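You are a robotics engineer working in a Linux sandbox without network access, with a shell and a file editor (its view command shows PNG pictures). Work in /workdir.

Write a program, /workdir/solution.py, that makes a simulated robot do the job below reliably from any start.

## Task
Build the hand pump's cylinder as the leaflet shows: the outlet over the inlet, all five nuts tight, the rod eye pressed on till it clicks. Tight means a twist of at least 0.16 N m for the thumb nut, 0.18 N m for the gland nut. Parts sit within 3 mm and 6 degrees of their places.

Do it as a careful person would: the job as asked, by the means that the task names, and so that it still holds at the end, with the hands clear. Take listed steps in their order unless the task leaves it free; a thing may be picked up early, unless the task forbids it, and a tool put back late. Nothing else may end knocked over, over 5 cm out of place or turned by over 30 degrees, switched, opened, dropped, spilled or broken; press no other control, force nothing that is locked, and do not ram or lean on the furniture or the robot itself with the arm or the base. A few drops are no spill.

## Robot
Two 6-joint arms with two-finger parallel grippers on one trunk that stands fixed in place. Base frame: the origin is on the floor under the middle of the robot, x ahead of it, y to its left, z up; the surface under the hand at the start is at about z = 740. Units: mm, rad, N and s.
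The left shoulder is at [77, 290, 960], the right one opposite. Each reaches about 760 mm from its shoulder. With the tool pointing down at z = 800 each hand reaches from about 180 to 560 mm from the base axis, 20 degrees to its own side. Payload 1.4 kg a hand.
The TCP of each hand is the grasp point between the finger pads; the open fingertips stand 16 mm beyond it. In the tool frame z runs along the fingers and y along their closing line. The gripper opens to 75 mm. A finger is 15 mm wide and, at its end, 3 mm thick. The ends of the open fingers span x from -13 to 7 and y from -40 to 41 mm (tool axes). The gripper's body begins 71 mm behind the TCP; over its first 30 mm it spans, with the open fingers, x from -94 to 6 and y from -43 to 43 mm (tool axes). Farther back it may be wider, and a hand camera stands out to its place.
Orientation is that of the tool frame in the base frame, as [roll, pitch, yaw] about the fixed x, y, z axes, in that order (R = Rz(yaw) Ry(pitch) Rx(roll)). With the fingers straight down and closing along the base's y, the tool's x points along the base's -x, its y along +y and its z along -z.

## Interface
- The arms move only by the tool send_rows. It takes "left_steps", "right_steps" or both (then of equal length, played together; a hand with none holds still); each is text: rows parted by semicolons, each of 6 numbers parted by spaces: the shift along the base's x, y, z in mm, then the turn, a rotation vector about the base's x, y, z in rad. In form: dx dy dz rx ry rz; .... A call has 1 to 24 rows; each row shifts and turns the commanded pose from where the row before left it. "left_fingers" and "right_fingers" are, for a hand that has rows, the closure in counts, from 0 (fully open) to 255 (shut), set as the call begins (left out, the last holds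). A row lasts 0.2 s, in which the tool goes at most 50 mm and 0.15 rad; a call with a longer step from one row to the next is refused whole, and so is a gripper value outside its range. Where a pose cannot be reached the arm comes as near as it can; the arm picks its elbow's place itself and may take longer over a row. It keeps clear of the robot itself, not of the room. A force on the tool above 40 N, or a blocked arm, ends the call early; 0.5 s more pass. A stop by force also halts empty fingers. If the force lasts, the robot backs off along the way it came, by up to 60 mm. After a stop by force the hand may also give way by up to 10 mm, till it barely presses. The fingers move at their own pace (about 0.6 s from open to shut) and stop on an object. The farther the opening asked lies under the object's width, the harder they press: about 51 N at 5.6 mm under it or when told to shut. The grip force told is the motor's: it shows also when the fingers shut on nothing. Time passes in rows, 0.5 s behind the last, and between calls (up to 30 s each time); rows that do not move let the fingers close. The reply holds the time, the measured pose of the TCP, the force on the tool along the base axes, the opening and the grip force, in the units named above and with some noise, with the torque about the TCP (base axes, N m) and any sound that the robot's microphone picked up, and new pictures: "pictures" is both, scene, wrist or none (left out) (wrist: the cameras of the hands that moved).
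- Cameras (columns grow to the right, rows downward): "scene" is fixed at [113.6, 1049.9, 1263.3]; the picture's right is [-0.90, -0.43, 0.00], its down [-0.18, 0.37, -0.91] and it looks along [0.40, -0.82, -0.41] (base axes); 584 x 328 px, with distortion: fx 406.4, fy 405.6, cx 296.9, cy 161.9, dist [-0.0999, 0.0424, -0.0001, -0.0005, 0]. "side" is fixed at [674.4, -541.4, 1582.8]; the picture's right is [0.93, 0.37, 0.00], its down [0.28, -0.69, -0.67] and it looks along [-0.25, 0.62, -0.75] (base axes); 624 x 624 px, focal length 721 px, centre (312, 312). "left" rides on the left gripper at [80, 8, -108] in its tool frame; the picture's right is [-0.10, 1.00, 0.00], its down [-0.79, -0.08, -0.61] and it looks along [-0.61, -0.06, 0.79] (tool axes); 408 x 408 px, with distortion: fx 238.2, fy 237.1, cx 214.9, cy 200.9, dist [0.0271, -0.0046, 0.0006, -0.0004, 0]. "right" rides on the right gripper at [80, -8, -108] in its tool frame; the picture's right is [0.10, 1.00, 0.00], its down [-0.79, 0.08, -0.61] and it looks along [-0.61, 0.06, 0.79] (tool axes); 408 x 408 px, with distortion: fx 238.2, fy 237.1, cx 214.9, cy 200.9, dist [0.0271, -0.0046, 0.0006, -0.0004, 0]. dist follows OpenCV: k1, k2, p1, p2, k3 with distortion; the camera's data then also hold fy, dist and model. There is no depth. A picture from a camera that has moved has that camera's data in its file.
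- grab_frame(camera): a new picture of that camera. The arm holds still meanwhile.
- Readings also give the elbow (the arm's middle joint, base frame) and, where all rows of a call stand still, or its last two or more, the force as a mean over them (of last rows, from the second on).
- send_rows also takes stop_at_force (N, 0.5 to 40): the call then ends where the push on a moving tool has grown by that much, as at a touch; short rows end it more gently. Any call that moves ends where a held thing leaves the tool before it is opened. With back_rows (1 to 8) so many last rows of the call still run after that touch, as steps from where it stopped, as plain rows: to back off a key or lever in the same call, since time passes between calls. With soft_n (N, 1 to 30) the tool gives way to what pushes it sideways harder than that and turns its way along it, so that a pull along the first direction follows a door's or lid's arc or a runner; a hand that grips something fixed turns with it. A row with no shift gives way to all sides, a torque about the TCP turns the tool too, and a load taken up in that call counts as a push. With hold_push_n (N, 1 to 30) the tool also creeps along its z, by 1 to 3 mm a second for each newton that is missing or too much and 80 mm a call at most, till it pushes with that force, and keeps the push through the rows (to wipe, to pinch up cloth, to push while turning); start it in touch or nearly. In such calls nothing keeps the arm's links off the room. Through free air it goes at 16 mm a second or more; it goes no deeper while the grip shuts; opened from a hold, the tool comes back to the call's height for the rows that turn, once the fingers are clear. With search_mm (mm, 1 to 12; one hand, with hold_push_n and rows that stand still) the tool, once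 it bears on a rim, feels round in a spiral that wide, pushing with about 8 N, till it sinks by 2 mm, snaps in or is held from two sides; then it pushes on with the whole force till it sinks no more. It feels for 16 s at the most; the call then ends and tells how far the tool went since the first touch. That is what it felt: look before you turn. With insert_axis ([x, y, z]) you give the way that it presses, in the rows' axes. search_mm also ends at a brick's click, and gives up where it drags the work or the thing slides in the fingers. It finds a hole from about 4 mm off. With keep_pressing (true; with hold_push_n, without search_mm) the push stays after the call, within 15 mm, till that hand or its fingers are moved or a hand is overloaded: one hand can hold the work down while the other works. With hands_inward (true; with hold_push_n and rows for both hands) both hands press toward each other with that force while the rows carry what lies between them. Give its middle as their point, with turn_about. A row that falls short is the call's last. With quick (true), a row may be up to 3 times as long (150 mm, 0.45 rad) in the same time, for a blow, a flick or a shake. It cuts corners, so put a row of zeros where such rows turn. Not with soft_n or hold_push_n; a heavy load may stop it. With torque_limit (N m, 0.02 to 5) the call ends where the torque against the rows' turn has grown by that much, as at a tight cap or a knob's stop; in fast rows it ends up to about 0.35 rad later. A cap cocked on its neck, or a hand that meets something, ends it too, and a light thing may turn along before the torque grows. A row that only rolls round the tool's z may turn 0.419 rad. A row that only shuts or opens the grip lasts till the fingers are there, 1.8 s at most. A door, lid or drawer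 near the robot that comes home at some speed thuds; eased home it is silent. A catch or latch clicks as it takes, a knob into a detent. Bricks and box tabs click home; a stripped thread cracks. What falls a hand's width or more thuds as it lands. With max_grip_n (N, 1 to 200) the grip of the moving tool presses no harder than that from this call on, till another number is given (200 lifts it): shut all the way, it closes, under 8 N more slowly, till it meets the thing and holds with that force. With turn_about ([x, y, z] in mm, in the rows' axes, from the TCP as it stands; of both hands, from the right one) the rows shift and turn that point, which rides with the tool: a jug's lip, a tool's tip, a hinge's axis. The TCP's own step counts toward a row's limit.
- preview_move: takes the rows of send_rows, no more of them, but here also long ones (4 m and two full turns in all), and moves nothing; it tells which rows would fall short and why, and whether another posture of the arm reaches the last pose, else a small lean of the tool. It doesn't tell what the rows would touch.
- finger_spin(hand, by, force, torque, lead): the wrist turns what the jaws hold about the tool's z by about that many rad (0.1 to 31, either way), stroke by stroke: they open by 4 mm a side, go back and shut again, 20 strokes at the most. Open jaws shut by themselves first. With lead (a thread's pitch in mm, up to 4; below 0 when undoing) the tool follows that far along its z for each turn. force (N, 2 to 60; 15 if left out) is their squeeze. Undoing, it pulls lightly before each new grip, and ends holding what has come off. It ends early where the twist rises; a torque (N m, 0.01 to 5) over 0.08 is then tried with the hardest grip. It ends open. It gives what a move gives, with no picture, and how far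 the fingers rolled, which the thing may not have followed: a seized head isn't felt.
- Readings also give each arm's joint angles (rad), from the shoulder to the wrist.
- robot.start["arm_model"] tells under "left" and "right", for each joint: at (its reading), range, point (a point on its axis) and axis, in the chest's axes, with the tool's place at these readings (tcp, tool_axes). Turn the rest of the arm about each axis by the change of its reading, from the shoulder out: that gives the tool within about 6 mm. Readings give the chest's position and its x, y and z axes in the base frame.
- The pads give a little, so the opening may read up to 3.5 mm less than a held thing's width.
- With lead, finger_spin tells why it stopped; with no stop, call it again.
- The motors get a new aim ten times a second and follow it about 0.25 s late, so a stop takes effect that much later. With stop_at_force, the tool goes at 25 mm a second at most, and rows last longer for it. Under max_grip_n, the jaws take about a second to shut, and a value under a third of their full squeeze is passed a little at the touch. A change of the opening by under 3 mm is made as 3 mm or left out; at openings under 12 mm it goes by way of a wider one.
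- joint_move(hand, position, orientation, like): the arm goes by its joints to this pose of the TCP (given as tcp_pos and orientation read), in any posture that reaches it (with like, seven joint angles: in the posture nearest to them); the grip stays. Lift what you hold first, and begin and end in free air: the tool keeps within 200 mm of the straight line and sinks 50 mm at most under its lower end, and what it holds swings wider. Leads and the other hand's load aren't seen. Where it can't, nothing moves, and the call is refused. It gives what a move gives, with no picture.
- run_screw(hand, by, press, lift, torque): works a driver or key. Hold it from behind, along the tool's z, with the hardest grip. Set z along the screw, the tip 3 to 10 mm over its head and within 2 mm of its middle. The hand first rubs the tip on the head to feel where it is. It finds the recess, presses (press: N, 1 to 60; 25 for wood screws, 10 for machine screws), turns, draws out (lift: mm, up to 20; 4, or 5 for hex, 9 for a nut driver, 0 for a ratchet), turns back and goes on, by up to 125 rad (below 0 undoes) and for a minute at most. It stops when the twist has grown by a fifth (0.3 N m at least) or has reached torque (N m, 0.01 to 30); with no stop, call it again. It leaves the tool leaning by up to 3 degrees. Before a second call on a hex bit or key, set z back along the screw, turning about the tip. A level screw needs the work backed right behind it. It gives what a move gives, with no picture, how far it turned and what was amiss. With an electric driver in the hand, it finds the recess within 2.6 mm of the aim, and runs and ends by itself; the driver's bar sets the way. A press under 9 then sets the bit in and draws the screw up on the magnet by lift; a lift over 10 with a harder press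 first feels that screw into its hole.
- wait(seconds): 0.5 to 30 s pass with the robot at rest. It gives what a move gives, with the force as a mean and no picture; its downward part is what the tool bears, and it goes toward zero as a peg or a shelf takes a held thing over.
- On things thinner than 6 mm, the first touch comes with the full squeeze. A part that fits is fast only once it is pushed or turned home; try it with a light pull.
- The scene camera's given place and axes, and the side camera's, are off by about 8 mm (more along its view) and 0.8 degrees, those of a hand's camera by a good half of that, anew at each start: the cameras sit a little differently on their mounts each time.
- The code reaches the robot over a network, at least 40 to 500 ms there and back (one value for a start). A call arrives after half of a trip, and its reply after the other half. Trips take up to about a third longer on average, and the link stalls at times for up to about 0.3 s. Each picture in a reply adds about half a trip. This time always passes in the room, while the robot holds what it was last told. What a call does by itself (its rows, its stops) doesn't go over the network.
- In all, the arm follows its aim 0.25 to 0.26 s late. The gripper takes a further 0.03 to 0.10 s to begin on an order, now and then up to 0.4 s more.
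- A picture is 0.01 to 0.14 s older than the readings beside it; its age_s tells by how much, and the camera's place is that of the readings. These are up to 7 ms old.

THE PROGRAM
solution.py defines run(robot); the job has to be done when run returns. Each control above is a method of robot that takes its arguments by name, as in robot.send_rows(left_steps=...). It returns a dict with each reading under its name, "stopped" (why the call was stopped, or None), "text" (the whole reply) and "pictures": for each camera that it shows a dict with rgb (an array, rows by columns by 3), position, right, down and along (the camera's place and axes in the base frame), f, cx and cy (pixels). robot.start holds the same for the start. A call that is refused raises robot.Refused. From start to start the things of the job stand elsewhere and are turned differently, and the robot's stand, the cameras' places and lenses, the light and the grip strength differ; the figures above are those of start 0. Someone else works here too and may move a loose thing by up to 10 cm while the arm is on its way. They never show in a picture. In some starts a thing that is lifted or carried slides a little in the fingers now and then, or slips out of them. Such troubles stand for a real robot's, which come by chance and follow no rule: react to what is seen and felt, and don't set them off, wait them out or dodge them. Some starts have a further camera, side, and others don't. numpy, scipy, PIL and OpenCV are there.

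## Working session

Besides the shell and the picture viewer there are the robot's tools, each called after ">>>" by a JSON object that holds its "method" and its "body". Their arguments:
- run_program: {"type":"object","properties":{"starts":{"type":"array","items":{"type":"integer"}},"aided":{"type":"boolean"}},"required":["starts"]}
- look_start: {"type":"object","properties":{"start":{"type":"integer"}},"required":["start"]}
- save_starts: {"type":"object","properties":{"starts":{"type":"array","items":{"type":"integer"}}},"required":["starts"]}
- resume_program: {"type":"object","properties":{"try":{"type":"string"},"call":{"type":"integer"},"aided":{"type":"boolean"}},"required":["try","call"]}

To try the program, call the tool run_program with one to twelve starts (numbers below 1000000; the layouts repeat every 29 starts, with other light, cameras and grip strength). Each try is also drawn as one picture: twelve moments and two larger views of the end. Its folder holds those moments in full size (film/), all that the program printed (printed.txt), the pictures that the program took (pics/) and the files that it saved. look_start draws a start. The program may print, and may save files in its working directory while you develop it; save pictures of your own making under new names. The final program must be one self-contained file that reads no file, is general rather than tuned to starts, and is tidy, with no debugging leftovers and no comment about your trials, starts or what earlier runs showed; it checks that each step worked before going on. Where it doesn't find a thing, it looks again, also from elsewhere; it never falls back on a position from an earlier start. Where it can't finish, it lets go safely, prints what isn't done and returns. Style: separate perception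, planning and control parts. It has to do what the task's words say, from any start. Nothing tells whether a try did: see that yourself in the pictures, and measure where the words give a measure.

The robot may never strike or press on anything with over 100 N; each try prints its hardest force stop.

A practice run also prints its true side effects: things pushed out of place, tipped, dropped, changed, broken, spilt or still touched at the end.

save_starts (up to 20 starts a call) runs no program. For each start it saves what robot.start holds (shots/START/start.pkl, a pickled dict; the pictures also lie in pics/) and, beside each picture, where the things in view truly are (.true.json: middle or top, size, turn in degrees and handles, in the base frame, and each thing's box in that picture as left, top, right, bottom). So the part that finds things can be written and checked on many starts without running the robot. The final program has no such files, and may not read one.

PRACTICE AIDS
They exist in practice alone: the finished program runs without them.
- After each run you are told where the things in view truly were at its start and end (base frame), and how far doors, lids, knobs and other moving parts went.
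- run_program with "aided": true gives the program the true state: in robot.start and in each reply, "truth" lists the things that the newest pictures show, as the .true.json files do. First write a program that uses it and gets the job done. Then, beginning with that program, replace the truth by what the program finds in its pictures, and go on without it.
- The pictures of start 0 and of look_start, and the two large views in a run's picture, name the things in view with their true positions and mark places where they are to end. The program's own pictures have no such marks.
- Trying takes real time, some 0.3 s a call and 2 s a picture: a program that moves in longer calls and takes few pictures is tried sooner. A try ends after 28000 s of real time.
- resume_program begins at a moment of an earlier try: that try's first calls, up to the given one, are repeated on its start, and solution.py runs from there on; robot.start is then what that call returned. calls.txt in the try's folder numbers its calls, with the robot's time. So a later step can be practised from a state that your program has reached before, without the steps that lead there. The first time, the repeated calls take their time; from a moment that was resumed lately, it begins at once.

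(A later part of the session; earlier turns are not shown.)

```bash
cd /workdir; ls; wc -l src/*.py; cat shim.sh; cat solution.py; cat exp/full.py
```

```text
exp
old
pics
runs
shim.sh
shots
solution.py
src
start0
truth.py
v
   221 src/a_geometry.py
   268 src/b_models.py
   519 src/c_estimate.py
   337 src/d_detect.py
   458 src/e_plan.py
   189 src/f_control.py
   335 src/g_hands.py
   511 src/h_task.py
  2838 total
#!/bin/sh
# usage: shim.sh module "args"
printf "import sys\nsys.path.insert(0,'/workdir/exp')\nfrom $1 import *\ndef run(robot):\n    go(robot,$2)\n" > /workdir/solution.py
import sys
sys.path.insert(0,'/workdir/exp')
from full import *
def run(robot):
    go(robot,hang=4)
"""runs the builder with logging and checkpoints; RESUME=(path) to go on from one"""
from lib import *
import lib,traceback,resource
cv2.setNumThreads(1)
class Spy:
    def __init__(s,robot): s.r=robot;s.start=robot.start;s.n=0;s.Refused=robot.Refused;s.truth=[];s.clock=0;s.pics=0;s.t0=time.time()
    def __getattr__(s,name):
        f=getattr(s.r,name)
        def call(**k):
            o=f(**k);s.n+=1;s.clock=o.get('clock',s.clock);s.pics+=len(o.get('pictures') or {})
            if o.get('truth'): s.truth=true_things(o['truth'])
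            extra=[l for l in o['text'].split('\n') if l and not l.startswith(('left_','right_','chest','clock','stops so','left joints allow','right joints allow','truth'))]
            if extra: lib.log(f'[{s.n}]',' | '.join(extra)[:200])
            if time.time()-s.t0>8600: raise KeyboardInterrupt
            return o
        return call
SPY=[None];LOG=[None]
def log(*a):
    t=' '.join(str(np.round(x,2) if isinstance(x,(float,np.ndarray,np.floating)) else x) for x in a).replace('np.float64','').replace('np.float32','')
    LOG[0].write(f'{SPY[0].n:4d} {t}\n');LOG[0].flush()
BAD=[0,5]
def say(*a):
    log('!!',*a);print(f'[{SPY[0].n}]',*a);BAD[0]+=1
    if BAD[0]==BAD[1]: raise SystemExit
import fcntl,ctypes,contextlib
LIBC=ctypes.CDLL('libc.so.6')
@contextlib.contextmanager
def slot(n=4):
    while True:
        for i in range(n):
            f=open(f'/tmp/slot{i}','w')
            try: fcntl.flock(f,fcntl.LOCK_EX|fcntl.LOCK_NB)
            except OSError: f.close();continue
            try: yield
            finally: LIBC.malloc_trim(0);f.close()
            return
        import select;select.select([],[],[],2)
lib.log=log;lib.print=say
def save(job,k):
    keep={}
    for h,a in job.arms.items():
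        keep[h]=a.robot,a.reply,a.view._maps;a.robot=None;a.reply={k:v for k,v in a.reply.items() if k!='pictures'};a.view._maps=None
    room=job.world.table_room;job.world.table_room=np.float16(room);sm={h:a.view.smooth for h,a in job.arms.items()}
    for a in job.arms.values(): a.view.smooth=None
    pickle.dump((SPY[0].n,k,job),open(f'ck_{SPY[0].n}.pkl','wb'));job.world.table_room=room
    for h,a in job.arms.items(): a.robot,a.reply,a.view._maps=keep[h];a.view.smooth=sm[h]
def load(path):
    n,k,job=pickle.load(open(path,'rb'));job.world.table_room=np.float64(job.world.table_room)
    for a in job.arms.values(): a.view.smooth=cv2.GaussianBlur(a.view.rgb.astype(np.float32),(0,0),.6)
    for t in job.world.things: t.shapes,t.surface=SHAPES[t.kind],SURFACE[t.kind]
    W=job.world
    if len(W.arms['left'].values)==37:
        C=W.covariance
        for at in (74,37): C=np.insert(np.insert(C,at,0,0),at,0,1);C[at,at]=64
        W.covariance=C;adrift=set()
        for i,(h,a) in enumerate(W.arms.items()): a.values=np.r_[a.values,0];a.slots=slice(38*i,38*i+38);job.arms[h].adrift=adrift
        for t in W.things: t.slots=slice(t.slots.start+2,t.slots.stop+2)
    job.__dict__.setdefault("fitting",None)
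    return n,k,job
_take=Arm.take
def take(self,reply):
    _take(self,reply)
    if self.hand in (reply.get('pictures') or {}):
        W=self.world;p={k:v for k,v in reply['pictures'][self.hand].items() if k!='rgb'}
        pickle.dump((SPY[0].n,self.hand,p,tuple(self.view.reading),{h:a.values.copy() for h,a in W.arms.items()},[(t.kind,W.pose_of(t),t.carrier if isinstance(t.carrier,str) else None,self.fits.get(t) and self.fits[t][3:]) for t in W.things],[t for _,_,t in SPY[0].truth]),open('views.pkl','ab'))
Arm.take=take
def truly(job,kind,p):
    T=[(norm(origin(P)[:2]-p[:2]),t) for k,P,t in SPY[0].truth if k==kind]
    if not T: return ''
    t=min(T,key=lambda x:x[0])[1];return f"z{t['foot_top_z'][0]-740:.0f}"+(f" tilt{t['tilt']}" if t['tilt']>1 and kind!='ball' else '')
def go(robot,resume=None,last=99,hook=None,hang=0):
    if hang and int(robot.start['left_tcp_pos'][0]*10)%hang==0:
        _at=Fitting.pose_at;print('hang');d=about(EZ,robot.start['left_tcp_pos'][1]*7)@EX*3
        Fitting.pose_at=lambda s,z:shifted(_at(s,z),d*(s.thing.kind=='barrel seal' and z>80))
    spy=SPY[0]=Spy(robot);LOG[0]=open('log.txt','w');out=[];t0=time.time()
    try:
        if resume:
            spy.n,k,job=load(resume)
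            for a in job.arms.values(): a.robot=spy
            a=job.arms['left'];a.take({k:v for k,v in robot.start.items() if k!='pictures'});a.hold_here()
        else:
            job=Builder(spy);k=0
            with slot(): job.survey()
            out.append(f'survey@{spy.n} missing {job.world.missing()}')
            for t in job.world.things: log('have',t.kind,job.world.middle_of(t),int(np.degrees(tilt_of(t.local))),t.score)
            save(job,0)
        if hook: return hook(job)
        steps=job.steps()
        while k<min(last,len(steps)):
            verb,f,a=steps[k];log('=====',k,verb,a,spy.clock);BAD[0]=0;job.attempt(f,*a);k+=1;save(job,k);LIBC.malloc_trim(0);th=job.fitted.get((a+(None,))[:2]) or job.fitted['head',None]
            out.append(f"{verb[0] if verb!='fit' else a[0].replace('thumb ','').replace('barrel seal','seal').replace('gland ','g')}@{spy.n} {truly(job,th.kind,origin(job.world.pose_of(th)))}".strip())
        job.withdraw();out.append('END')
    except Mishap as e: say('Stopped',e);job.withdraw()
    except (SystemExit,KeyboardInterrupt): pass
    except BaseException: log(traceback.format_exc());print(traceback.format_exc()[-700:])
    finally: print(', '.join(out),f't={spy.clock} pics={spy.pics} real={time.time()-t0:.0f} cpu={time.process_time():.0f} mem={resource.getrusage(0).ru_maxrss//1000}')
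```

```bash
cd /workdir; cat src/h_task.py | head -420
```

```text
# ======================================================================================
# Control: fitting a part and turning a nut
# ======================================================================================


class Fitting:
    """Brings the part that the main hand holds over the pump down into its place."""

    def __init__(self, hands, thing, goal):
        self.hands, self.world, self.arm, self.thing = hands, hands.world, hands.arms[MAIN], thing
        self.foot, self.seat = self.world.the("foot"), SEATS[thing.kind]
        self.place = goal  # in the foot's frame
        self.hold, self.done = thing.local, False

    def pose_at(self, z):
        """The part's pose in the foot's frame; one that goes on the piston's rod first aims at that rod's end."""
        point = origin(self.place)
        if self.seat.above > PISTON_TOP and z > self.seat.entry - 4:
            point = apply(self.world.the("piston").local, 2 * MIDDLE["piston"])
        return pose(point * [1, 1, 0] + z * EZ, axes(self.place))

    def tool(self, z):
        return self.foot.local @ self.pose_at(z) @ inverse(self.thing.local)

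    def height(self):
        return (inverse(self.foot.local) @ self.world.pose_of(self.thing))[2, 3]

    def offset(self):
        """How far the part is beside its way down."""
        return origin(self.world.pose_of(self.thing)) - origin(self.foot.local @ self.pose_at(self.height()))

    def is_on(self):
        return self.height() < self.seat.entry - 2 and norm(self.offset()) < 5

    def check_hold(self):
        if not self.hands.holds(self.arm, self.thing.kind):
            raise Mishap(f"the {self.thing.kind} left the fingers over the pump")

    def touching(self, motion, *arguments, **options):
        """Makes a motion in which the part may bear on the pump, and looks at where both then are."""
        world = self.world
        world.loosen(self.thing, 0.15, 0.005, 0.005)
        world.loosen(self.foot, [0.1, 0.1, 0], 0, 0.001)
        stopped = motion(*arguments, look=True, **options)
        T = inverse(self.foot.local) @ self.world.pose_of(self.thing)  #DBG
        log("    ", motion.__name__, origin(T), np.degrees(T[:2, 2]).round(1), self.arm.reply[MAIN + "_force"], self.arm.width, stopped or "")
        self.check_hold()
        if stopped:
            raise Mishap(f"the {self.thing.kind} was stopped on its way in: {stopped}")

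    def wander(self, radius):
        """Slides the part round in a spiral on what it rests on, turning it to and fro if it is not round."""
        rows, bulk = np.arange(23.0), 2 if self.thing.kind in KEYED else 1
        reach = bulk * radius * np.minimum(rows / 4, (22 - rows) / 18)
        ways = about(EZ, self.hands.planner.random.uniform(0, 7) + rows) @ EX
        motions = reach[:, None] * np.c_[ways, np.outer(np.sin(0.7 * rows), EZ) * (bulk - 1) / 150]
        path = self.arm.reachable(nudged(self.tool(self.height() - 1.5), motions))
        self.touching(self.arm.drive, path, free=False, force=1.5 * bulk)

    def sight_rod(self):
        """Finds the end of the piston's rod, which is free to lean, before the held part hides it."""
        piston = self.world.the("piston")
        self.world.place(piston, pose(SEATS["piston"].rest * EZ), [0.3, 0.3, 0.6], 0.007, 0, self.foot)
        self.arm.line(self.tool(PISTON_TOP + 28), 8.0, look=True, free=False)
        self.world.place(piston, piston.local, 0.03, 0.0006, 0, self.foot)
        log("    rod", apply(piston.local, 2 * MIDDLE["piston"]))

    def aim(self, z, aside):
        """Brings the part to a height, ready to go on down; gives the shift of the commands that this needs."""
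        arm, bias = self.arm, aside
        for attempt in range(9):
            arm.line(self.tool(z + 10), 7.0, free=False)
            arm.poise(shifted(self.tool(z + 10), bias), shifted(self.tool(z - 2), bias))
            arm.line(shifted(self.tool(z), bias), 5.0, look=True)
            self.check_hold()
            miss = self.offset() - aside
            log("    miss", miss, self.height() - z)
            if norm(miss) < 0.75 + 0.15 * attempt:
                break
            bias = bias - np.clip(miss + min(self.height() - z, 0) * EZ, -2.5, 2.5) / (1.5 + attempt / 2)
        return bias * [1, 1, 0]

    def enter(self, entry, sink=2.0):
        """Aims the part just above a rod's end or an opening, then tries and feels round; gives whether it went on.

        Later tries are made nearer to the camera and farther from it, for it judges that direction least well.
        """
        arm = self.arm
        for tries, shift in enumerate((0, 0, 1.3, -1.3, 2.4, -2.4)):
            if self.thing.kind in ("disc", "head"):
                self.sight_rod()
            bias = self.aim(entry + 3, shift * unit(arm.tool()[:3, 0] * [1, 1, 0]))
            self.touching(arm.line, shifted(self.tool(entry - 3.5), bias), 3.0, free=False)
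            if self.thing.kind == "barrel" and self.height() > entry + 3.6:  # it stands on the seal
                self.touching(arm.press, [self.tool(entry)] * 10, -16 * EZ, 1.0)
                self.wander(3.0)
                if self.height() > entry + 2.5:
                    return False
            if self.height() > entry - 2:
                force = min(self.seat.push, 4 + 3 * tries, 13)
                self.touching(arm.press, [self.tool(entry - 3)] * 6, -force * EZ, 1.0)
            for radius in (1.8, 2.5 + 0.2 * tries):
                if self.height() > entry - 2:
                    self.wander(radius)
            if norm(self.offset()) < 9 and self.height() < entry - (sink if norm(self.offset()) < 2.3 else 2):
                return True
        return False

    def push(self, goal, margin=2.5):
        """Pushes the part down to a height or a snap, harder while it stays behind; gives whether it got there."""
        force, step, stalls, self.arm.heard = 0.0, 8.0, 0, ""
        for _ in range(30):
            z = self.height()
            if self.thing.kind == "eye" and any(sound in self.arm.heard for sound in ("snap", "click")):
                return True
            if z < goal + 0.8 or stalls > 1:
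                break
            to = max(z - step, goal - 1)
            poses = [self.tool(level) for level in np.r_[np.linspace(z, to, 5), to]]
            self.touching(self.arm.press, poses, -force * EZ, 1.0)
            gone = z - self.height()
            log("       force", force)
            stalls += gone < 0.5 and force >= self.seat.push * (0.45 if z < goal + margin else 1)
            force = np.clip(force + np.clip(0.5 * (self.height() - to) + 3 * (gone < 1), -5, 6), 0, self.seat.push)
            step = np.clip(2 * gone, 2, 20)
        return self.height() < goal + margin

    def feel_rod_end(self):
        """The height that is read when a nut lies on its rod's end, off the middle."""
        aside = 4 * self.arm.tool()[:3, 1]
        self.arm.line(shifted(self.tool(ROD_TOP + 10), aside), 6.0, free=False)
        self.touching(self.arm.line, shifted(self.tool(ROD_TOP - 3), aside), 3.0, free=False)
        first = self.height()
        self.touching(self.arm.press, [shifted(self.tool(first - 1), aside)] * 6, -2 * EZ, 1.0)
        return min(self.height() + 0.2, (first + self.height()) / 2)

    def lever_seal(self, low_side):
        """Lowers the barrel's rim into the loop of the hanging seal, and pushes the seal's high side off the boss."""
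        arm, planner, spins = self.arm, self.hands.planner, np.radians(np.arange(-90, 91, 15))
        places = pose(origin(self.place), about(EZ, spins) @ axes(self.place))
        q = planner.joints(MAIN, shifted(self.foot.local @ places @ inverse(self.thing.local), 16 * low_side + 17 * EZ))
        able = np.flatnonzero(joint_room(q) > 0.1)
        if len(able):
            room = np.minimum(planner.clearance(MAIN, q[able], arm.width), 5) - abs(spins[able])
            self.place = places[able[room.argmax()]]
            log("    lever", low_side, room.max())
        arm.line(shifted(self.tool(80), 16 * low_side), 10.0)
        self.hands.descend(arm, lambda: shifted(self.tool(60), 16 * low_side), 16, [1.3, 1.3, 3.5], 4, True)
        self.touching(arm.line, shifted(self.tool(BOSS_TOP + 1.5), 16 * low_side), 3.0, free=False)
        self.touching(arm.line, shifted(self.tool(BOSS_TOP + 1.5), -3 * low_side), 1.2, free=False)
        arm.rise(20, 8.0, free=False)

    def start_barrel(self):
        """Gets the barrel on the boss, once the seal is seen to lie round that."""
        seal, place, steep = self.world.the("barrel seal"), self.place, 0.35
        for _ in range(12):
            self.arm.line(self.tool(80), 10.0, look=True, free=False)
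            self.world.choose(self.arm.view, seal, SEAL_POSES, 1.0, 0.05)
            if tilt_of(seal.local) > steep:
                self.lever_seal(unit(self.world.pose_of(seal)[:3, 2] * [1, 1, 0]))
                steep += 0.13
            elif self.place is not place:
                self.place = place
            elif self.enter(BOSS_TOP):
                return True
            else:
                steep = 0.3
        return False

    def start(self):
        """Gets the part on its rod or into its opening; gives whether it is."""
        if self.thing.kind == "thumb nut":
            return self.enter(self.feel_rod_end(), 0.9)
        return self.start_barrel() if self.thing.kind == "barrel" else self.enter(self.seat.entry)

    def insert(self):
        seat, kind, arm = self.seat, self.thing.kind, self.arm
        if kind in DROPPED:
            z = self.place[2, 3]
            arm.line(self.tool(z + 16), 8.0, look=True, free=False)
            self.hands.descend(arm, lambda: self.tool(z), 16, [0.35, 0.35, 2.4] if z > 80 else [2, 2, 4], 16, True)
            return self.check_hold()
        if not (self.is_on() or self.start()):
            raise Mishap(f"the {kind} does not go on")
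        if kind in ("gland seal", "buffer"):
            arm.set_grip(0, 35)
            self.push(seat.release)  # the next part takes it the rest of the way
        elif kind == "eye":
            if not self.push(seat.release - 12) and self.height() > seat.release + 1:
                raise Mishap("the eye does not click home")
        elif kind != "thumb nut":
            for radius in np.arange(2.0, 3.5, 0.2):
                if self.push(seat.release, 14 if kind == "piston" else 2.5):
                    return
                self.wander(radius)
            raise Mishap(f"the {kind} does not go down")

    def release(self):
        """Lets go, and draws the hand up clear of the pump."""
        arm, thing, z = self.arm, self.thing, self.height()
        falls = self.done and (self.seat.rest < self.seat.release or thing.kind == "piston")
        if thing.kind not in DROPPED:
            arm.line(arm.tool(), free=False)
        arm.set_grip(release_opening(thing.kind))
        if thing.kind == "ball":
            self.place = pose()
        self.world.place(thing, self.pose_at(self.seat.rest if falls else z), [0.4, 0.4, 1.5], 0.006, 0.02, self.foot)
        if thing.kind == "barrel seal":
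            self.world.loosen(thing, [1, 1, 4], 0.2)
        if thing.kind == "head":
            piston = self.world.the("piston")
            self.world.place(piston, pose(piston.local[2, 3] * EZ), [0.3, 0.3, 1], 0.002, 0, self.foot)
        tips = apply(arm.tool(), 16 * EZ)[2] - TABLE
        arm.rise(max(self.seat.above + 12 * (thing.kind in DROPPED), z + 2 * MIDDLE[thing.kind][2] + 14) - tips, 8.0, look=True, free=False)
        if not self.done:
            heights = np.arange(z + 3, min(z, self.seat.rest) - 3, -3)
            self.world.choose(arm.view, thing, [self.pose_at(height) for height in heights], 1.0, 0.006)
        fit = arm.fits.get(thing)  #DBG
        log("  released", fit and (fit.quality.round(2), fit.surprise.round(1), fit.count), origin(thing.local))

    def retake(self):
        """Grips a part again that was left half way down."""
        thing, T = self.thing, self.world.pose_of(self.thing)
        self.world.place(thing, T, 1.0, 0.006, 0.01)
        rise = max(self.seat.above - self.height(), HOVER + 10)
        self.hands.grip(thing, Grasp(MAIN, T, self.hold, release_opening(thing.kind) + 4, rise))

    def run(self):
        """A part that is on is never pulled off again, for it would take the others with it."""
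        kind = self.thing.kind
        try:
            self.insert()
            self.done = True
        except Mishap as mishap:
            if not self.is_on() and (kind not in DROPPED or self.hands.holds(self.arm, kind)):
                self.arm.rise(max(5.0, self.seat.above - self.height()), 8.0, free=False)
                raise
            print(f"{mishap}.")
            self.done = kind in DROPPED + ("disc", "thumb nut")
        self.release()


class Spanner:
    """Turns a nut that sits on its thread with the main hand's fingers, stroke by stroke."""

    def __init__(self, hands, nut):
        self.hands, self.world, self.arm, self.nut = hands, hands.world, hands.arms[MAIN], nut
        self.grip, self.opening = GRIPS[nut.kind], GRIPS[nut.kind].width + 9
        yaws, best = heading(MAIN, self.world.middle_of(nut)) + np.radians(np.arange(-130, 131, 5.0)), (0,)
        for self.pitch in np.radians([0, 10, 20]):
            q = hands.planner.joints(MAIN, self.tool(yaws))
            able = joint_room(q) > 0.04
            able[able] = hands.planner.clearance(MAIN, q[able], self.opening, [nut]) > 3
            stretch = yaws[largest_patch(able)]
            if len(stretch) > best[0] + 3:
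                best = len(stretch), self.pitch, stretch[-1], stretch[0]
        if best[0] < 8:
            raise Mishap(f"no room to turn the {nut.kind}")
        _, self.pitch, self.first, self.last = best
        log("  spanner", self.pitch, self.first - self.last)

    def tool(self, yaw, rise=0.0):
        point = apply(self.world.pose_of(self.nut), self.grip.point) + np.asarray(rise)[..., None] * EZ
        return pose(point, tool_axes(yaw, self.pitch)) @ pose([0.5, 0, self.grip.depth - 17])

    def yaw(self):
        closing = self.arm.tool()[:3, 1]
        middle = (self.first + self.last) / 2
        return middle + wrap(np.arctan2(closing[1], closing[0]) - np.pi / 2 - middle)

    def swing(self, to, step, opening, lead=0.0, force=0.0, **options):
        """Sets the fingers, then rolls the hand round the nut; it sinks by the lead for each turn."""
        arm, start = self.arm, self.yaw()
        turned = (to - start) * np.r_[np.linspace(0, 1, 2 + int(abs(to - start) / step))[1:], 1]
        commands = arm.led(arm.reachable(self.tool(start + turned, lead * turned / (2 * np.pi))))[0]
        commands -= force * jacobian(MAIN, commands[-1])[2] / 1000 / STIFFNESS
        return arm.send(np.vstack([arm.command(), commands]), opening, quick=step > 0.14, **options)

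    def __enter__(self):
        self.hands.travel(MAIN, self.tool(self.first, 45), opening=self.opening, look=True)
        self.hands.descend(self.arm, lambda: self.tool(self.first), 25, [0.9, 0.9, 1.6])
        return self

    def __exit__(self, *error):
        self.arm.set_grip(self.opening)
        self.world.loosen(self.world.the("foot"), [0.5, 0.5, 0], 0, 0.02)
        self.arm.rise(45, 8.0, look=True, free=False)

    def stroke(self, angle, step, squeeze, force, twist):
        """Grips the nut and turns it, then goes back open; gives how far it turned if the twist stopped it."""
        arm, world, start = self.arm, self.world, self.yaw()
        world.loosen(self.nut, [0.05, 0.05, 0.6], 0.003)
        world.loosen(world.the("head"), 0.03, 0.002)
        world.loosen(world.the("foot"), [0.1, 0.1, 0], 0, 0.005)
        arm.set_grip(0, squeeze)
        if not self.hands.holds(arm, self.nut.kind):
            raise Mishap(f"the {self.nut.kind} is not between the fingers")
        foot = world.the("foot").local  #DBG
        stopped = self.swing(max(self.last, start - angle), step, None, 1.0, force, torque_limit=twist)
        turned = start - self.yaw()
        slipped = arm.reply[MAIN + "_wrist_torque"][2] > twist + 0.11
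        torque = arm.reply[MAIN + "_wrist_torque"], arm.reply[MAIN + "_force"], arm.width  #DBG
        arm.set_grip(self.opening)
        if stopped:
            arm.hold_here()
            world.loosen(world.the("foot"), [1, 1, 0], 0, 0.03)
        self.swing(self.first, 0.4, None, look=True)
        log("    stroke", self.nut.local[2, 3], turned, *torque, (stopped or "")[-30:], motion_between(foot, world.the("foot").local)[[0, 1, 5]], np.degrees(world.the("head").local[:2, 2]))
        return turned if "torque" in (stopped or "") else 0.0 if slipped else None

    def run_down(self, goal):
        """Spins the nut down to a height with a light grip, bearing on it until its thread has caught."""
        start = self.nut.local[2, 3]
        for count in range(30):
            height = self.nut.local[2, 3]
            if height < goal + 0.3:
                return
            force = 0 if count > 1 and height < start - 1.5 else 2.5 + count / 3
            if self.stroke(np.inf, 0.4, 14, force, 0.14) is not None and self.nut.local[2, 3] < goal + 2:
                return
        raise Mishap(f"the {self.nut.kind} does not run down")

    def tighten(self, twist):
        """Turns the nut on by less than a turn; gives whether it soon withstood the twist."""
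        turned = self.stroke(2.3, 0.11, 35, 8.0, twist)
        if turned is None:
            self.stroke(2.3, 0.11, 35, 8.0, twist)
        return turned is not None and turned < 0.9


# ======================================================================================
# The task
# ======================================================================================

TWIST = {"thumb nut": 0.16, "gland nut": 0.18}  # N m
SPARE_TWIST = 0.07
NUT_SEATS = {"thumb nut": HEAD_PLATE, "gland nut": 27.0}  # over the head's underside
CROSSWISE = (0, 2, 1, 3)


class Builder(Hands):
    """Follows the leaflet, step by step; a step that goes wrong is tried again after a fresh look."""

    def __init__(self, robot):
        super().__init__(robot)
        self.fitted, self.fitting, self.site_limit = {}, None, 3.0

    def empty_hands(self):
        for hand, arm in self.arms.items():
            for thing in self.world.held_by(hand):
                self.check_hold(arm, thing)
                self.put(thing, self.planner.refuges(thing, hand))
                thing.misses = 2  # it may not be lying as was thought

    def tidy(self):
        """Puts down what is still held, and finds again what is no longer where it was."""
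        world = self.world
        self.empty_hands()
        if not world.every("board"):
            self.survey()
        if any(foot.misses > 1 for foot in world.every("foot")):
            self.find_foot()
        for thing in world.loose():
            if thing.misses > 1:
                log("  gone", thing.kind)
                self.last_seen = world.middle_of(thing)
                world.remove(thing)
        if self.last_seen is not None:
            near, self.last_seen = self.last_seen, None
            self.search(near)
        elif self.missing_large():
            self.search()
        if self.missing_large():
            raise Mishap(f"the {self.missing_large()[0]} was not found")

    def attempt(self, step, *arguments):
        for _ in range(9):
            try:
                self.tidy()
                self.place_foot()
                return step(*arguments)
            except Mishap as mishap:
                print(f"{mishap}.")
        raise Mishap("a step failed too often")

    def place_foot(self):
        """Draws the foot to where the main hand reaches over it, after clearing its way."""
        planner, foot, arm = self.planner, self.world.the("foot"), self.arms[MAIN]
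        for _ in range(12):
            if planner.site_cost(origin(foot.local)) <= self.site_limit:
                return
            in_the_way = planner.choose_site()
            log("site", planner.site, [thing.kind for thing in in_the_way])
            if in_the_way:
                self.move(in_the_way[0])
            elif planner.site is None:
                self.site_limit = planner.site_cost(origin(foot.local)) + 8
            else:
                grasp = planner.towing_grasp()
                self.close_on(foot, grasp)
                start, way = arm.tool(), (planner.site - origin(foot.local)) * [1, 1, 0]
                arm.rise(3, 3.0, free=False, force=-3.0)
                aim = way + 3 * EZ
                for _ in range(3):
                    arm.line(shifted(start, aim), 7.0, free=False, force=-3.0)
                    short = (origin(start) + way - origin(arm.tool())) * [1, 1, 0]
                    log("  tow", motion_between(shifted(start, way), arm.tool()), arm.reply[MAIN + "_force"], arm.width)
                    if norm(short) < 6 or not self.holds(arm, "foot"):
                        break
                    aim = aim + short * min(1, 25 / norm(short))
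                arm.press([shifted(start, way - short)] * 7, np.zeros(3), 1.0)
                foot.local = shifted(foot.local, (origin(arm.tool()) - origin(start)) * [1, 1, 0])
                self.world.loosen(foot, [8, 8, 0], 0, 0.2)
                self.site_limit, planner.site = planner.site_cost(planner.site) + 8, None
                arm.set_grip(grasp.opening)
                arm.rise(grasp.rise + 15, 8.0, free=False)
                self.find_foot()
```

```bash
cd /workdir; sed -n 420,520p src/h_task.py; cat src/g_hands.py
```

```text
    def fetch(self, kind, place):
        """Gets a part of this kind into the main hand, held so that it can go to its place."""
        world = self.world
        for _ in range(8):
            if not any(thing.kind == kind for thing in world.loose()):
                self.search()
            things = [thing for thing in world.loose() if thing.kind == kind]
            if not things:
                raise Mishap(f"no {kind} was found")
            thing = min(things, key=lambda thing: reach_of(MAIN, origin(thing.local)) + 200 * tilt_of(thing.local))
            if self.move(thing, self.planner.seat_goals(kind, place)):
                return thing
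        raise Mishap(f"the {kind} could not be brought to the pump")

    def sits(self, thing):
        """Whether the hand's camera shows a part in its place, at once or from other sides."""
        arm, eyes, point = self.arms[MAIN], [], self.world.middle_of(thing)
        while not arm.sees(thing) and len(eyes) < 3:
            eyes.append(origin(self.world.camera_of(arm.view)))
            self.view_from(*self.planner.viewpoint(point, eyes, [MAIN], self.lowest()))
            fit = arm.fits.get(thing)  #DBG
            log("  sits", fit and (fit.quality.round(2), fit.surprise.round(1), fit.count), origin(thing.local))
        return arm.sees(thing)

    def bring(self, kind, place):
        """Brings a part of this kind over its place; gives its fitting."""
        thing = self.fetch(kind, place)
        if kind == "ball":
            thing.local = pose(apply(thing.local, MIDDLE[kind]) + MIDDLE[kind], FINGERS_DOWN)
        into_foot = inverse(self.world.the("foot").local)
        return Fitting(self, thing, into_foot @ self.carry(thing, self.planner.seat_goals(kind, place)).pose)

    def install(self, kind, number=None):
        """Fits a part, or goes on with one that an earlier attempt left in the pump."""
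        if not (self.fitting and self.fitting.thing in self.world.held_by(self.world.the("foot"))):
            self.fitting = self.bring(kind, np.zeros(3) if number is None else ROD_PLACES[number])
            self.fitting.run()
        elif not self.fitting.done:
            self.fitting.retake()
            self.fitting.run()
        if not self.sits(self.fitting.thing):
            self.lose(self.fitting.thing, "is not in its place")
        if not self.fitting.done:
            raise Mishap(f"the {kind} is not yet home")
        self.fitted[kind, number], self.fitting = self.fitting.thing, None

    def run_down(self, kind, number=None):
        """Leaves a nut a little short of its seat, so that it does not pull the head askew."""
        with Spanner(self, self.fitted[kind, number]) as spanner:
            spanner.run_down(self.world.the("head").local[2, 3] + NUT_SEATS[kind] + 1.6)

    def tighten(self, kind, numbers=(None,)):
        """Goes round the nuts, turning each a little, until all in a row are found tight."""
        tight = 0
        for number in 10 * numbers:
            with Spanner(self, self.fitted[kind, number]) as spanner:
                tight = tight + 1 if spanner.tighten(TWIST[kind] + SPARE_TWIST) else 0
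            if tight == max(len(numbers), 2):
                return
        raise Mishap(f"a {kind} does not get tight")

    def steps(self):
        """The leaflet's steps: what each does, the method that does it, and its arguments."""
        steps = [("fit", self.install, (kind,)) for kind in ("ball", "barrel seal", "barrel", "piston", "disc", "head")]
        for number in CROSSWISE:
            steps += [("fit", self.install, ("thumb nut", number)), ("run down", self.run_down, ("thumb nut", number))]
        steps += [("tighten", self.tighten, ("thumb nut", CROSSWISE)), ("fit", self.install, ("gland seal",)),
                  ("fit", self.install, ("gland nut",)), ("run down", self.run_down, ("gland nut",)),
                  ("tighten", self.tighten, ("gland nut",))]
        return steps + [("fit", self.install, (kind,)) for kind in ("buffer", "eye")]

    def withdraw(self):
        """Leaves the hands empty and clear of the work."""
        for action, arguments in [(self.empty_hands, ())] + [(self.park, (hand,)) for hand in SIDE]:
            try:
                action(*arguments)
            except Mishap as mishap:
                print(f"{mishap}.")


def run(robot):
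    builder = Builder(robot)
    steps = builder.steps()
    try:
        while steps:
            builder.attempt(steps[0][1], *steps[0][2])
            steps.pop(0)
    except (Mishap, robot.Refused) as problem:
        print(f"Stopped: {problem}.")
    builder.withdraw()
    print("Not done: " + ", ".join(f"{verb} {arguments[0]}" for verb, _, arguments in steps) if steps else "The cylinder is built.")


# ======================================================================================
# Control: looking round, taking and putting down
# ======================================================================================

# The tour of looks over the table, for the left arm: heading, reach, height, pitch, roll and lean.
TOUR = np.array([(-0.95, 290, 975, -0.25, 0, 0), (-0.95, 330, 985, 0.3, 0, 0), (-0.95, 440, 970, 0.3, -0.2, 0),
                 (-0.65, 450, 970, 0.3, 0, 0), (-0.3, 430, 970, 0.3, 0.3, 0), (-0.55, 300, 970, -0.05, -1, 0.15),
                 (-0.35, 320, 985, 0.3, 0, 0), (-0.3, 260, 970, -0.3, 0.2, -0.25), (0, 270, 975, -0.05, 1, 0),
                 (0.25, 260, 985, 0.25, 0, 0), (0.6, 235, 985, 0.1, 0.3, 0)])
OVER_ALL, OVER_SMALL = TABLE + 205, TABLE + 62  # heights of the tool that clear parts not yet found


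class Lookout:
    """Moves the arms about, one at a time, to find the parts."""

    def __init__(self, robot):
        self.world = World(MOUNTS)
        self.planner, self.finder = Planner(self.world), Finder(self.world)
        adrift = set()
        self.arms = {hand: Arm(robot, self.world, hand, adrift) for hand in SIDE}
        self.world.anchor()
        self.parked, self.last_seen, self.strictness = set(), None, 1.0

    def go(self, hand, q, **options):
        arm, lowest = self.arms[hand], self.lowest() if self.world.missing() else TABLE
        corners = self.planner.route(hand, arm.joints(), q, {round(arm.width), round(options.get("opening", arm.width))}, lowest)
        self.parked.discard(hand)
        stopped = arm.drive(paced(hand, corners, 38.0), **options)
        if stopped:
            raise Mishap(f"the {hand} arm was stopped on its way: {stopped}")

    def missing_large(self):
        return [kind for kind in LARGE if kind in self.world.missing()]

    def lowest(self):
        return OVER_ALL if self.missing_large() else OVER_SMALL

    def park(self, hand):
        if hand not in self.parked:
            self.go(hand, self.planner.joints(hand, PARK[hand]))
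            self.parked.add(hand)

    def travel(self, hand, T, **options):
        self.park(OTHER[hand])
        arm, q = self.arms[hand], self.planner.joints(hand, T)
        self.go(hand, q if joint_room(q) > 0.01 else arm.model.nearest_joints(T, np.where(np.isnan(q), arm.joints(), q)),
                **options)

    def view_from(self, hand, q):
        self.park(OTHER[hand])
        self.go(hand, q, opening=75, look=True)
        return self.arms[hand].view

    def tour(self, scatter=0.0):
        views = []
        for hand, side in SIDE.items():
            stops = TOUR + scatter * self.planner.random.normal(0, [0.15, 25, 10, 0.15, 0.4, 0.15], TOUR.shape)
            for yaw, reach, z, pitch, roll, lean in stops * [side, 1, 1, 1, side, side]:
                ahead = about(EZ, yaw) @ EX
                T = pose(arm_base(hand) * [1, 1, 0] + reach * ahead + z * EZ, about(ahead, lean) @ tool_axes(yaw, pitch, roll))
                q = np.clip(self.planner.joints(hand, T), JOINT_LOW + 0.04, JOINT_HIGH - 0.04)
                if joint_room(q) > 0 and self.planner.clearance(hand, q, 75)[0] > 20:
                    views.append(self.view_from(hand, q))
        return views

    def views_of(self, point, count, earlier=(), hands=tuple(SIDE), lowest=None, **wishes):
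        """So many views of a point from different sides; earlier ones that show it from near by count."""
        world = self.world
        views = [view for view in earlier if world.shows(view, point) and norm(origin(world.camera_of(view)) - point) < 250]
        while len(views) < count:
            eyes = [origin(world.camera_of(view)) for view in views]
            views.append(self.view_from(*self.planner.viewpoint(point, eyes, hands, lowest or self.lowest(), **wishes)))
        return views

    def survey(self):
        """Finds the board, the table's outline, the leaflet and the parts."""
        views = [arm.view for arm in self.arms.values()]
        for scatter in (0.0, 0.5, 0.5):
            if not self.world.every("board"):
                views = views[-12:] + self.tour(scatter)
                self.finder.balance(views)
                self.finder.find_board(views)
        if not self.world.every("board"):
            raise Mishap("the parts board was not found")
        self.finder.map_table(views)
        self.identify(views)
        if self.world.missing():
            self.search()

    def identify(self, views, near=None):
        """Enters the missing parts that the views show, after a closer look at each."""
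        for kind in self.missing_large():
            for tilt in RESTS.get(kind, (0,)):
                with contextlib.suppress(Mishap):
                    if self.identify_large(views, kind, tilt, near):
                        break
        if not self.missing_large():
            self.identify_small(views)

    def identify_large(self, views, kind, tilt, near):
        guess = self.finder.guess_large(views, kind, (tilt,), near)
        log("  large", kind, tilt, guess.score, origin(guess.pose))
        if guess.score > (0.1 if kind == "barrel" else 0.18):
            close = self.views_of(apply(guess.pose, MIDDLE[kind]), 2, distance=260, slope=0.8)
            thing = self.finder.enter(views, guess)
            fits = self.finder.review(close, [thing])
            log("    fits", [fit.quality.round(2) for fit in fits])
            if sum(is_good(fit, kind) and fit.quality > 0.28 * (tilt > 0) for fit in fits) > (tilt > 0):
                return True
            self.world.remove(thing)
        return False

    def identify_small(self, views):
        world, finder = self.world, self.finder
        places, close = list(finder.spots(views)), []
        while places and world.missing():
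            last = origin(world.camera_of(close[-1])) if close else arm_base(MAIN)
            place = places.pop(int(np.argmin(norm(np.array(places[:len(world.missing())]) - last))))
            if finder.explained(place):
                continue
            with contextlib.suppress(Mishap):
                pair = self.views_of(place, 2, close)
                close = [view for view in close[-5:] if view not in pair] + pair
                guess = finder.guess_small(pair, place)
                log("  spot", place, [(g.kind, round(g.score, 2), g.pose is not None and int(np.degrees(tilt_of(g.pose)))) for g in finder.dbg[:3]])
                if guess.score > {"ball": 0.36, "gland nut": 0.48}.get(guess.kind, 0.39) * self.strictness:
                    self.admit(pair, guess)

    def admit(self, views, guess):
        """Enters a small part, if need be in the stead of a less sure one of its kind."""
        world = self.world
        rivals = [thing for thing in world.loose() if thing.kind == guess.kind]
        if any(norm(world.middle_of(thing) - apply(guess.pose, MIDDLE[guess.kind])) < 12 for thing in world.things):
            return
        if guess.kind not in world.missing() and rivals and min(thing.score for thing in rivals) < guess.score - 0.1:
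            world.remove(min(rivals, key=lambda thing: thing.score))
        if guess.kind in world.missing():
            self.finder.enter(views, guess)

    def search(self, near=None):
        """Looks for the missing parts: round the place where one was last, then all over the table."""
        if near is not None:
            point = near * [1, 1, 0] + (TABLE + 10) * EZ
            self.identify(self.views_of(point, 3, distance=280), point)
        if self.world.missing():
            self.identify(self.tour(1.0))
        if self.world.missing():
            self.strictness = max(self.strictness - 0.1, 0.7)

    def find_foot(self):
        """Finds the foot anew after it has moved."""
        foot = self.world.the("foot")
        for count in (2, 4):
            views = self.views_of(origin(foot.local) + 50 * EZ, count, lowest=OVER_ALL, distance=300, slope=0.7)
            guess = self.finder.guess_large(views, "foot", near=origin(foot.local))
            log("  foot", guess.score, motion_between(foot.local, guess.pose))
            if guess.score > 0.25:
                self.world.place(foot, guess.pose, [2, 2, 0.3], 0.002, 0.05)
                if any(is_good(fit, "foot") for fit in self.finder.review(views, [foot])):
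                    return
        raise Mishap("the foot is not where it was")


class Hands(Lookout):
    """Takes parts, carries them and puts them down, with either arm."""

    def lose(self, thing, why):
        """Gives up what was known of a part's place."""
        self.last_seen = self.world.middle_of(thing)
        if thing.kind == "foot":
            thing.misses = 2
        else:
            self.world.remove(thing)
        raise Mishap(f"the {thing.kind} {why}")

    def descend(self, arm, goal, start, tolerance, attempts=3, look=False, pause=None):
        """Comes down to goal() from so far above, and again from there until it is near enough; gives whether it is.

        The tolerance is along the pads, across them and in height, and it widens with the attempts.
        The hand goes on from the height pause only if it is well on its way there.
        """
        bias, height = np.zeros(3), start
        for attempt in range(attempts):
            if height < start:
                arm.rise(start - height)
            stopped = arm.poise(shifted(goal(), bias + start * EZ), shifted(goal(), bias))
            for height in (pause, 0) if pause else (0,):
                stopped = stopped or arm.line(shifted(goal(), bias + height * EZ), 6.0, look=look)
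                if stopped:
                    raise Mishap(f"the {arm.hand} arm was stopped on its way down: {stopped}")
                miss, across = origin(arm.tool()) - origin(goal()) - height * EZ, unit(arm.tool()[:3, 1] * [1, 1, 0])
                allowed = tolerance + np.minimum(tolerance, 1.5) * attempt / attempts
                near = abs(np.array([np.cross(across, EZ), across, EZ]) @ miss) < allowed
                if not near[1]:
                    break
            log("    miss", miss, height)
            if near.all():
                return True
            bias = np.clip(bias - miss * (0.7 if norm(miss) > 6 else 1 / (attempt + 2.5)), [-12, -12, -6], 12)
        return False

    def close_on(self, thing, grasp):
        """Comes down over a part, after seeing that it is there, and shuts the fingers on it."""
        arm, world, grip = self.arms[grasp.hand], self.world, GRIPS[thing.kind]

        def goal():
            return thing.local @ inverse(grasp.hold)

        thing.local = grasp.start
        world.loosen(thing, [1.5, 1.5, 0])
        self.travel(grasp.hand, shifted(goal(), grasp.rise * EZ), opening=grasp.opening, look=True)
        fit = arm.fits.get(thing)
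        log("  hover", thing.kind, fit and (fit.quality.round(2), fit.surprise.round(1), fit.count))
        if thing.kind != "lump" and not arm.sees(thing):
            self.lose(thing, "is not where it was")
        if thing.kind in NUTS and world.reverse(arm.view, thing):
            raise Mishap(f"the {thing.kind} lies the other way round")
        over = apply(thing.local, thing.surface)[:, 2].max() + 4 - apply(goal(), 16 * EZ)[2]
        spare, stretched = (grasp.opening - grip.width) / 2, arm.joints()[2] < 1.1
        pause = over if over < 24 and thing.kind not in SEALS and (spare < 9 or stretched) else None
        tolerance = [1.6, 1.8, 2.0] if thing.kind in SEALS else [1.8, min(spare - 2, 2.5), 2.4]
        if not self.descend(arm, goal, max(22, (pause or 0) + 14), tolerance, 10, stretched, pause):
            arm.rise(grasp.rise)
            self.lose(thing, "cannot be reached as it seemed")
        if thing.kind in SEALS and thing.local[2, 3] < world.floor_under(origin(thing.local)) + 3:
            arm.press([shifted(goal(), -0.8 * EZ)] * 5, -1.5 * EZ, 1.0)
        arm.set_grip(0, grip.squeeze)
        log("  width", arm.width)
        if not self.holds(arm, thing.kind, 0.0):
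            arm.set_grip(max(grasp.opening, arm.width + 6))
            arm.rise(grasp.rise)
            self.lose(thing, "was not gripped")

    @staticmethod
    def holds(arm, kind, squash=0.2):
        width = GRIPS[kind].width
        return 8 < arm.width < 40 if kind == "lump" else max((1 - squash) * width - 4, 0.7) < arm.width < width + 3

    def grip(self, thing, grasp):
        arm, world = self.arms[grasp.hand], self.world
        self.close_on(thing, grasp)
        hold = inverse(arm.tool()) @ thing.local
        hold = pose(origin(hold), turn_between(hold[:3, 2], unit(hold[:3, 2] * [1, 0, 1])) @ axes(hold))
        hold[1, 3] = grasp.hold[1, 3]  # the pads square and centre it
        world.place(thing, hold, [0.8, 0.4, 0.7], [0.012, 0.012 + 0.05 * (tilt_of(thing.local) > 0.1)], 0.012, grasp.hand)

    def take(self, thing, grasp):
        arm = self.arms[grasp.hand]
        self.grip(thing, grasp)
        hold = thing.local  #DBG
        arm.rise(HOVER, 8.0, look=True, free=False)
        fit = arm.fits.get(thing)
        log("  held", fit and (fit.quality.round(2), fit.surprise.round(1), fit.count), motion_between(hold, thing.local), arm.width)
        self.check_hold(arm, thing)

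    def check_hold(self, arm, thing):
        if not self.holds(arm, thing.kind):
            self.lose(thing, "slipped out of the fingers")

    def carry(self, thing, goals):
        """Brings a held part over the best of the goals; gives that goal."""
        arm = self.arms[thing.carrier]
        goal = self.planner.placing(arm.hand, thing, goals)
        self.travel(arm.hand, shifted(goal.pose, goal.rise * EZ) @ inverse(thing.local), look=True)
        self.check_hold(arm, thing)
        return goal

    def put(self, thing, goals):
        """Sets a held part down on the table, and sees that it stays there."""
        arm, world = self.arms[thing.carrier], self.world
        goal = self.carry(thing, goals)
        arm.line(shifted(goal.pose, 2 * EZ) @ inverse(thing.local), 6.0, free=False)
        arm.press([shifted(goal.pose, z * EZ) @ inverse(thing.local) for z in (1, 0.5, 0, 0, 0, 0)], -1.0 * EZ, 1.0)
        self.check_hold(arm, thing)
        if world.middle_of(thing)[2] > apply(goal.pose, MIDDLE[thing.kind])[2] + 6:
            world.pegs.append(apply(goal.pose, thing.surface))
            arm.rise(goal.rise, 8.0, free=False)
            raise Mishap(f"something is under the {thing.kind}")
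        rest = np.radians(min(RESTS.get(thing.kind, (0,)), key=lambda tilt: abs(np.radians(tilt) - tilt_of(goal.pose))))
        settling = about(unit(np.cross(EZ, goal.pose[:3, 2])), rest - tilt_of(goal.pose))
        landed = world.resting(thing.kind, settling @ axes(goal.pose), world.middle_of(thing))
        log("  put", motion_between(goal.pose, world.pose_of(thing)))
        arm.set_grip(max(arm.width, GRIPS[thing.kind].width) + 10)
        world.place(thing, landed, [1.5, 1.5, 0.2], 0.002, 0.05)
        arm.rise(goal.rise, 8.0, look=True, free=False)
        if thing.kind == "lump" or not arm.sees(thing):
            self.lose(thing, "is to be looked for where it was put")

    def move(self, thing, goals=(), nested=False):
        """Takes a part that can go to the goals at once, and says so; else brings it a move nearer to that."""
        try:
            grasp, stopover = self.planner.next_move(thing, goals)
        except Mishap:
            if nested:
                raise
            return self.work_free(thing)
        log("move", thing.kind, grasp.hand, np.array(self.planner.dbg), "from", origin(thing.local), int(np.degrees(tilt_of(thing.local))), "to", stopover and origin(stopover.pose))
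        self.take(thing, grasp)
        if stopover:
            self.put(thing, [stopover])
        return stopover is None

    def rake(self, thing):
        grasp, way = self.planner.raking(thing)
        arm = self.arms[grasp.hand]

        def goal(rise=7.0):
            return shifted(thing.local @ inverse(grasp.hold), rise * EZ)

        self.travel(arm.hand, goal(grasp.rise), opening=grasp.opening, look=True)
        self.descend(arm, goal, 16, [2, 3, 3], 5, True)
        arm.line(goal(0.0), 3.0, free=False, force=2.0)
        arm.line(shifted(goal(0.0), way), 4.0, free=False, force=2.0)
        arm.rise(HOVER, 8.0, free=False)
        self.lose(thing, "is to be looked for where it was drawn")

    def work_free(self, thing):
        """For a part with no square grasp: moves a neighbour away, draws the part nearer, or takes it anyhow."""
        world, planner, middle = self.world, self.planner, self.world.middle_of(thing)
        for other in sorted(world.loose(), key=lambda other: norm(world.middle_of(other) - middle))[1:5]:
            if np.isfinite(planner.taking_cost(thing, [other])) and np.isfinite(planner.taking_cost(other)):
                return self.move(other, nested=True)
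        if thing.kind not in LARGE and min(reach_of(hand, middle) for hand in SIDE) > 675:
            return self.rake(thing)
        if thing.kind not in LARGE and thing.kind not in SEALS:
            lump = world.add("lump", pose(), 1.0, 0.0)
            for lift in (0, 3, 6):
                lump.local = pose(middle * [1, 1, 0] + (world.floor_under(middle) + lift) * EZ)
                if np.isfinite(planner.taking_cost(lump, [thing])):
                    world.remove(thing)
                    return self.move(lump, nested=True)
            world.remove(lump)
        self.lose(thing, "cannot be reached")
```

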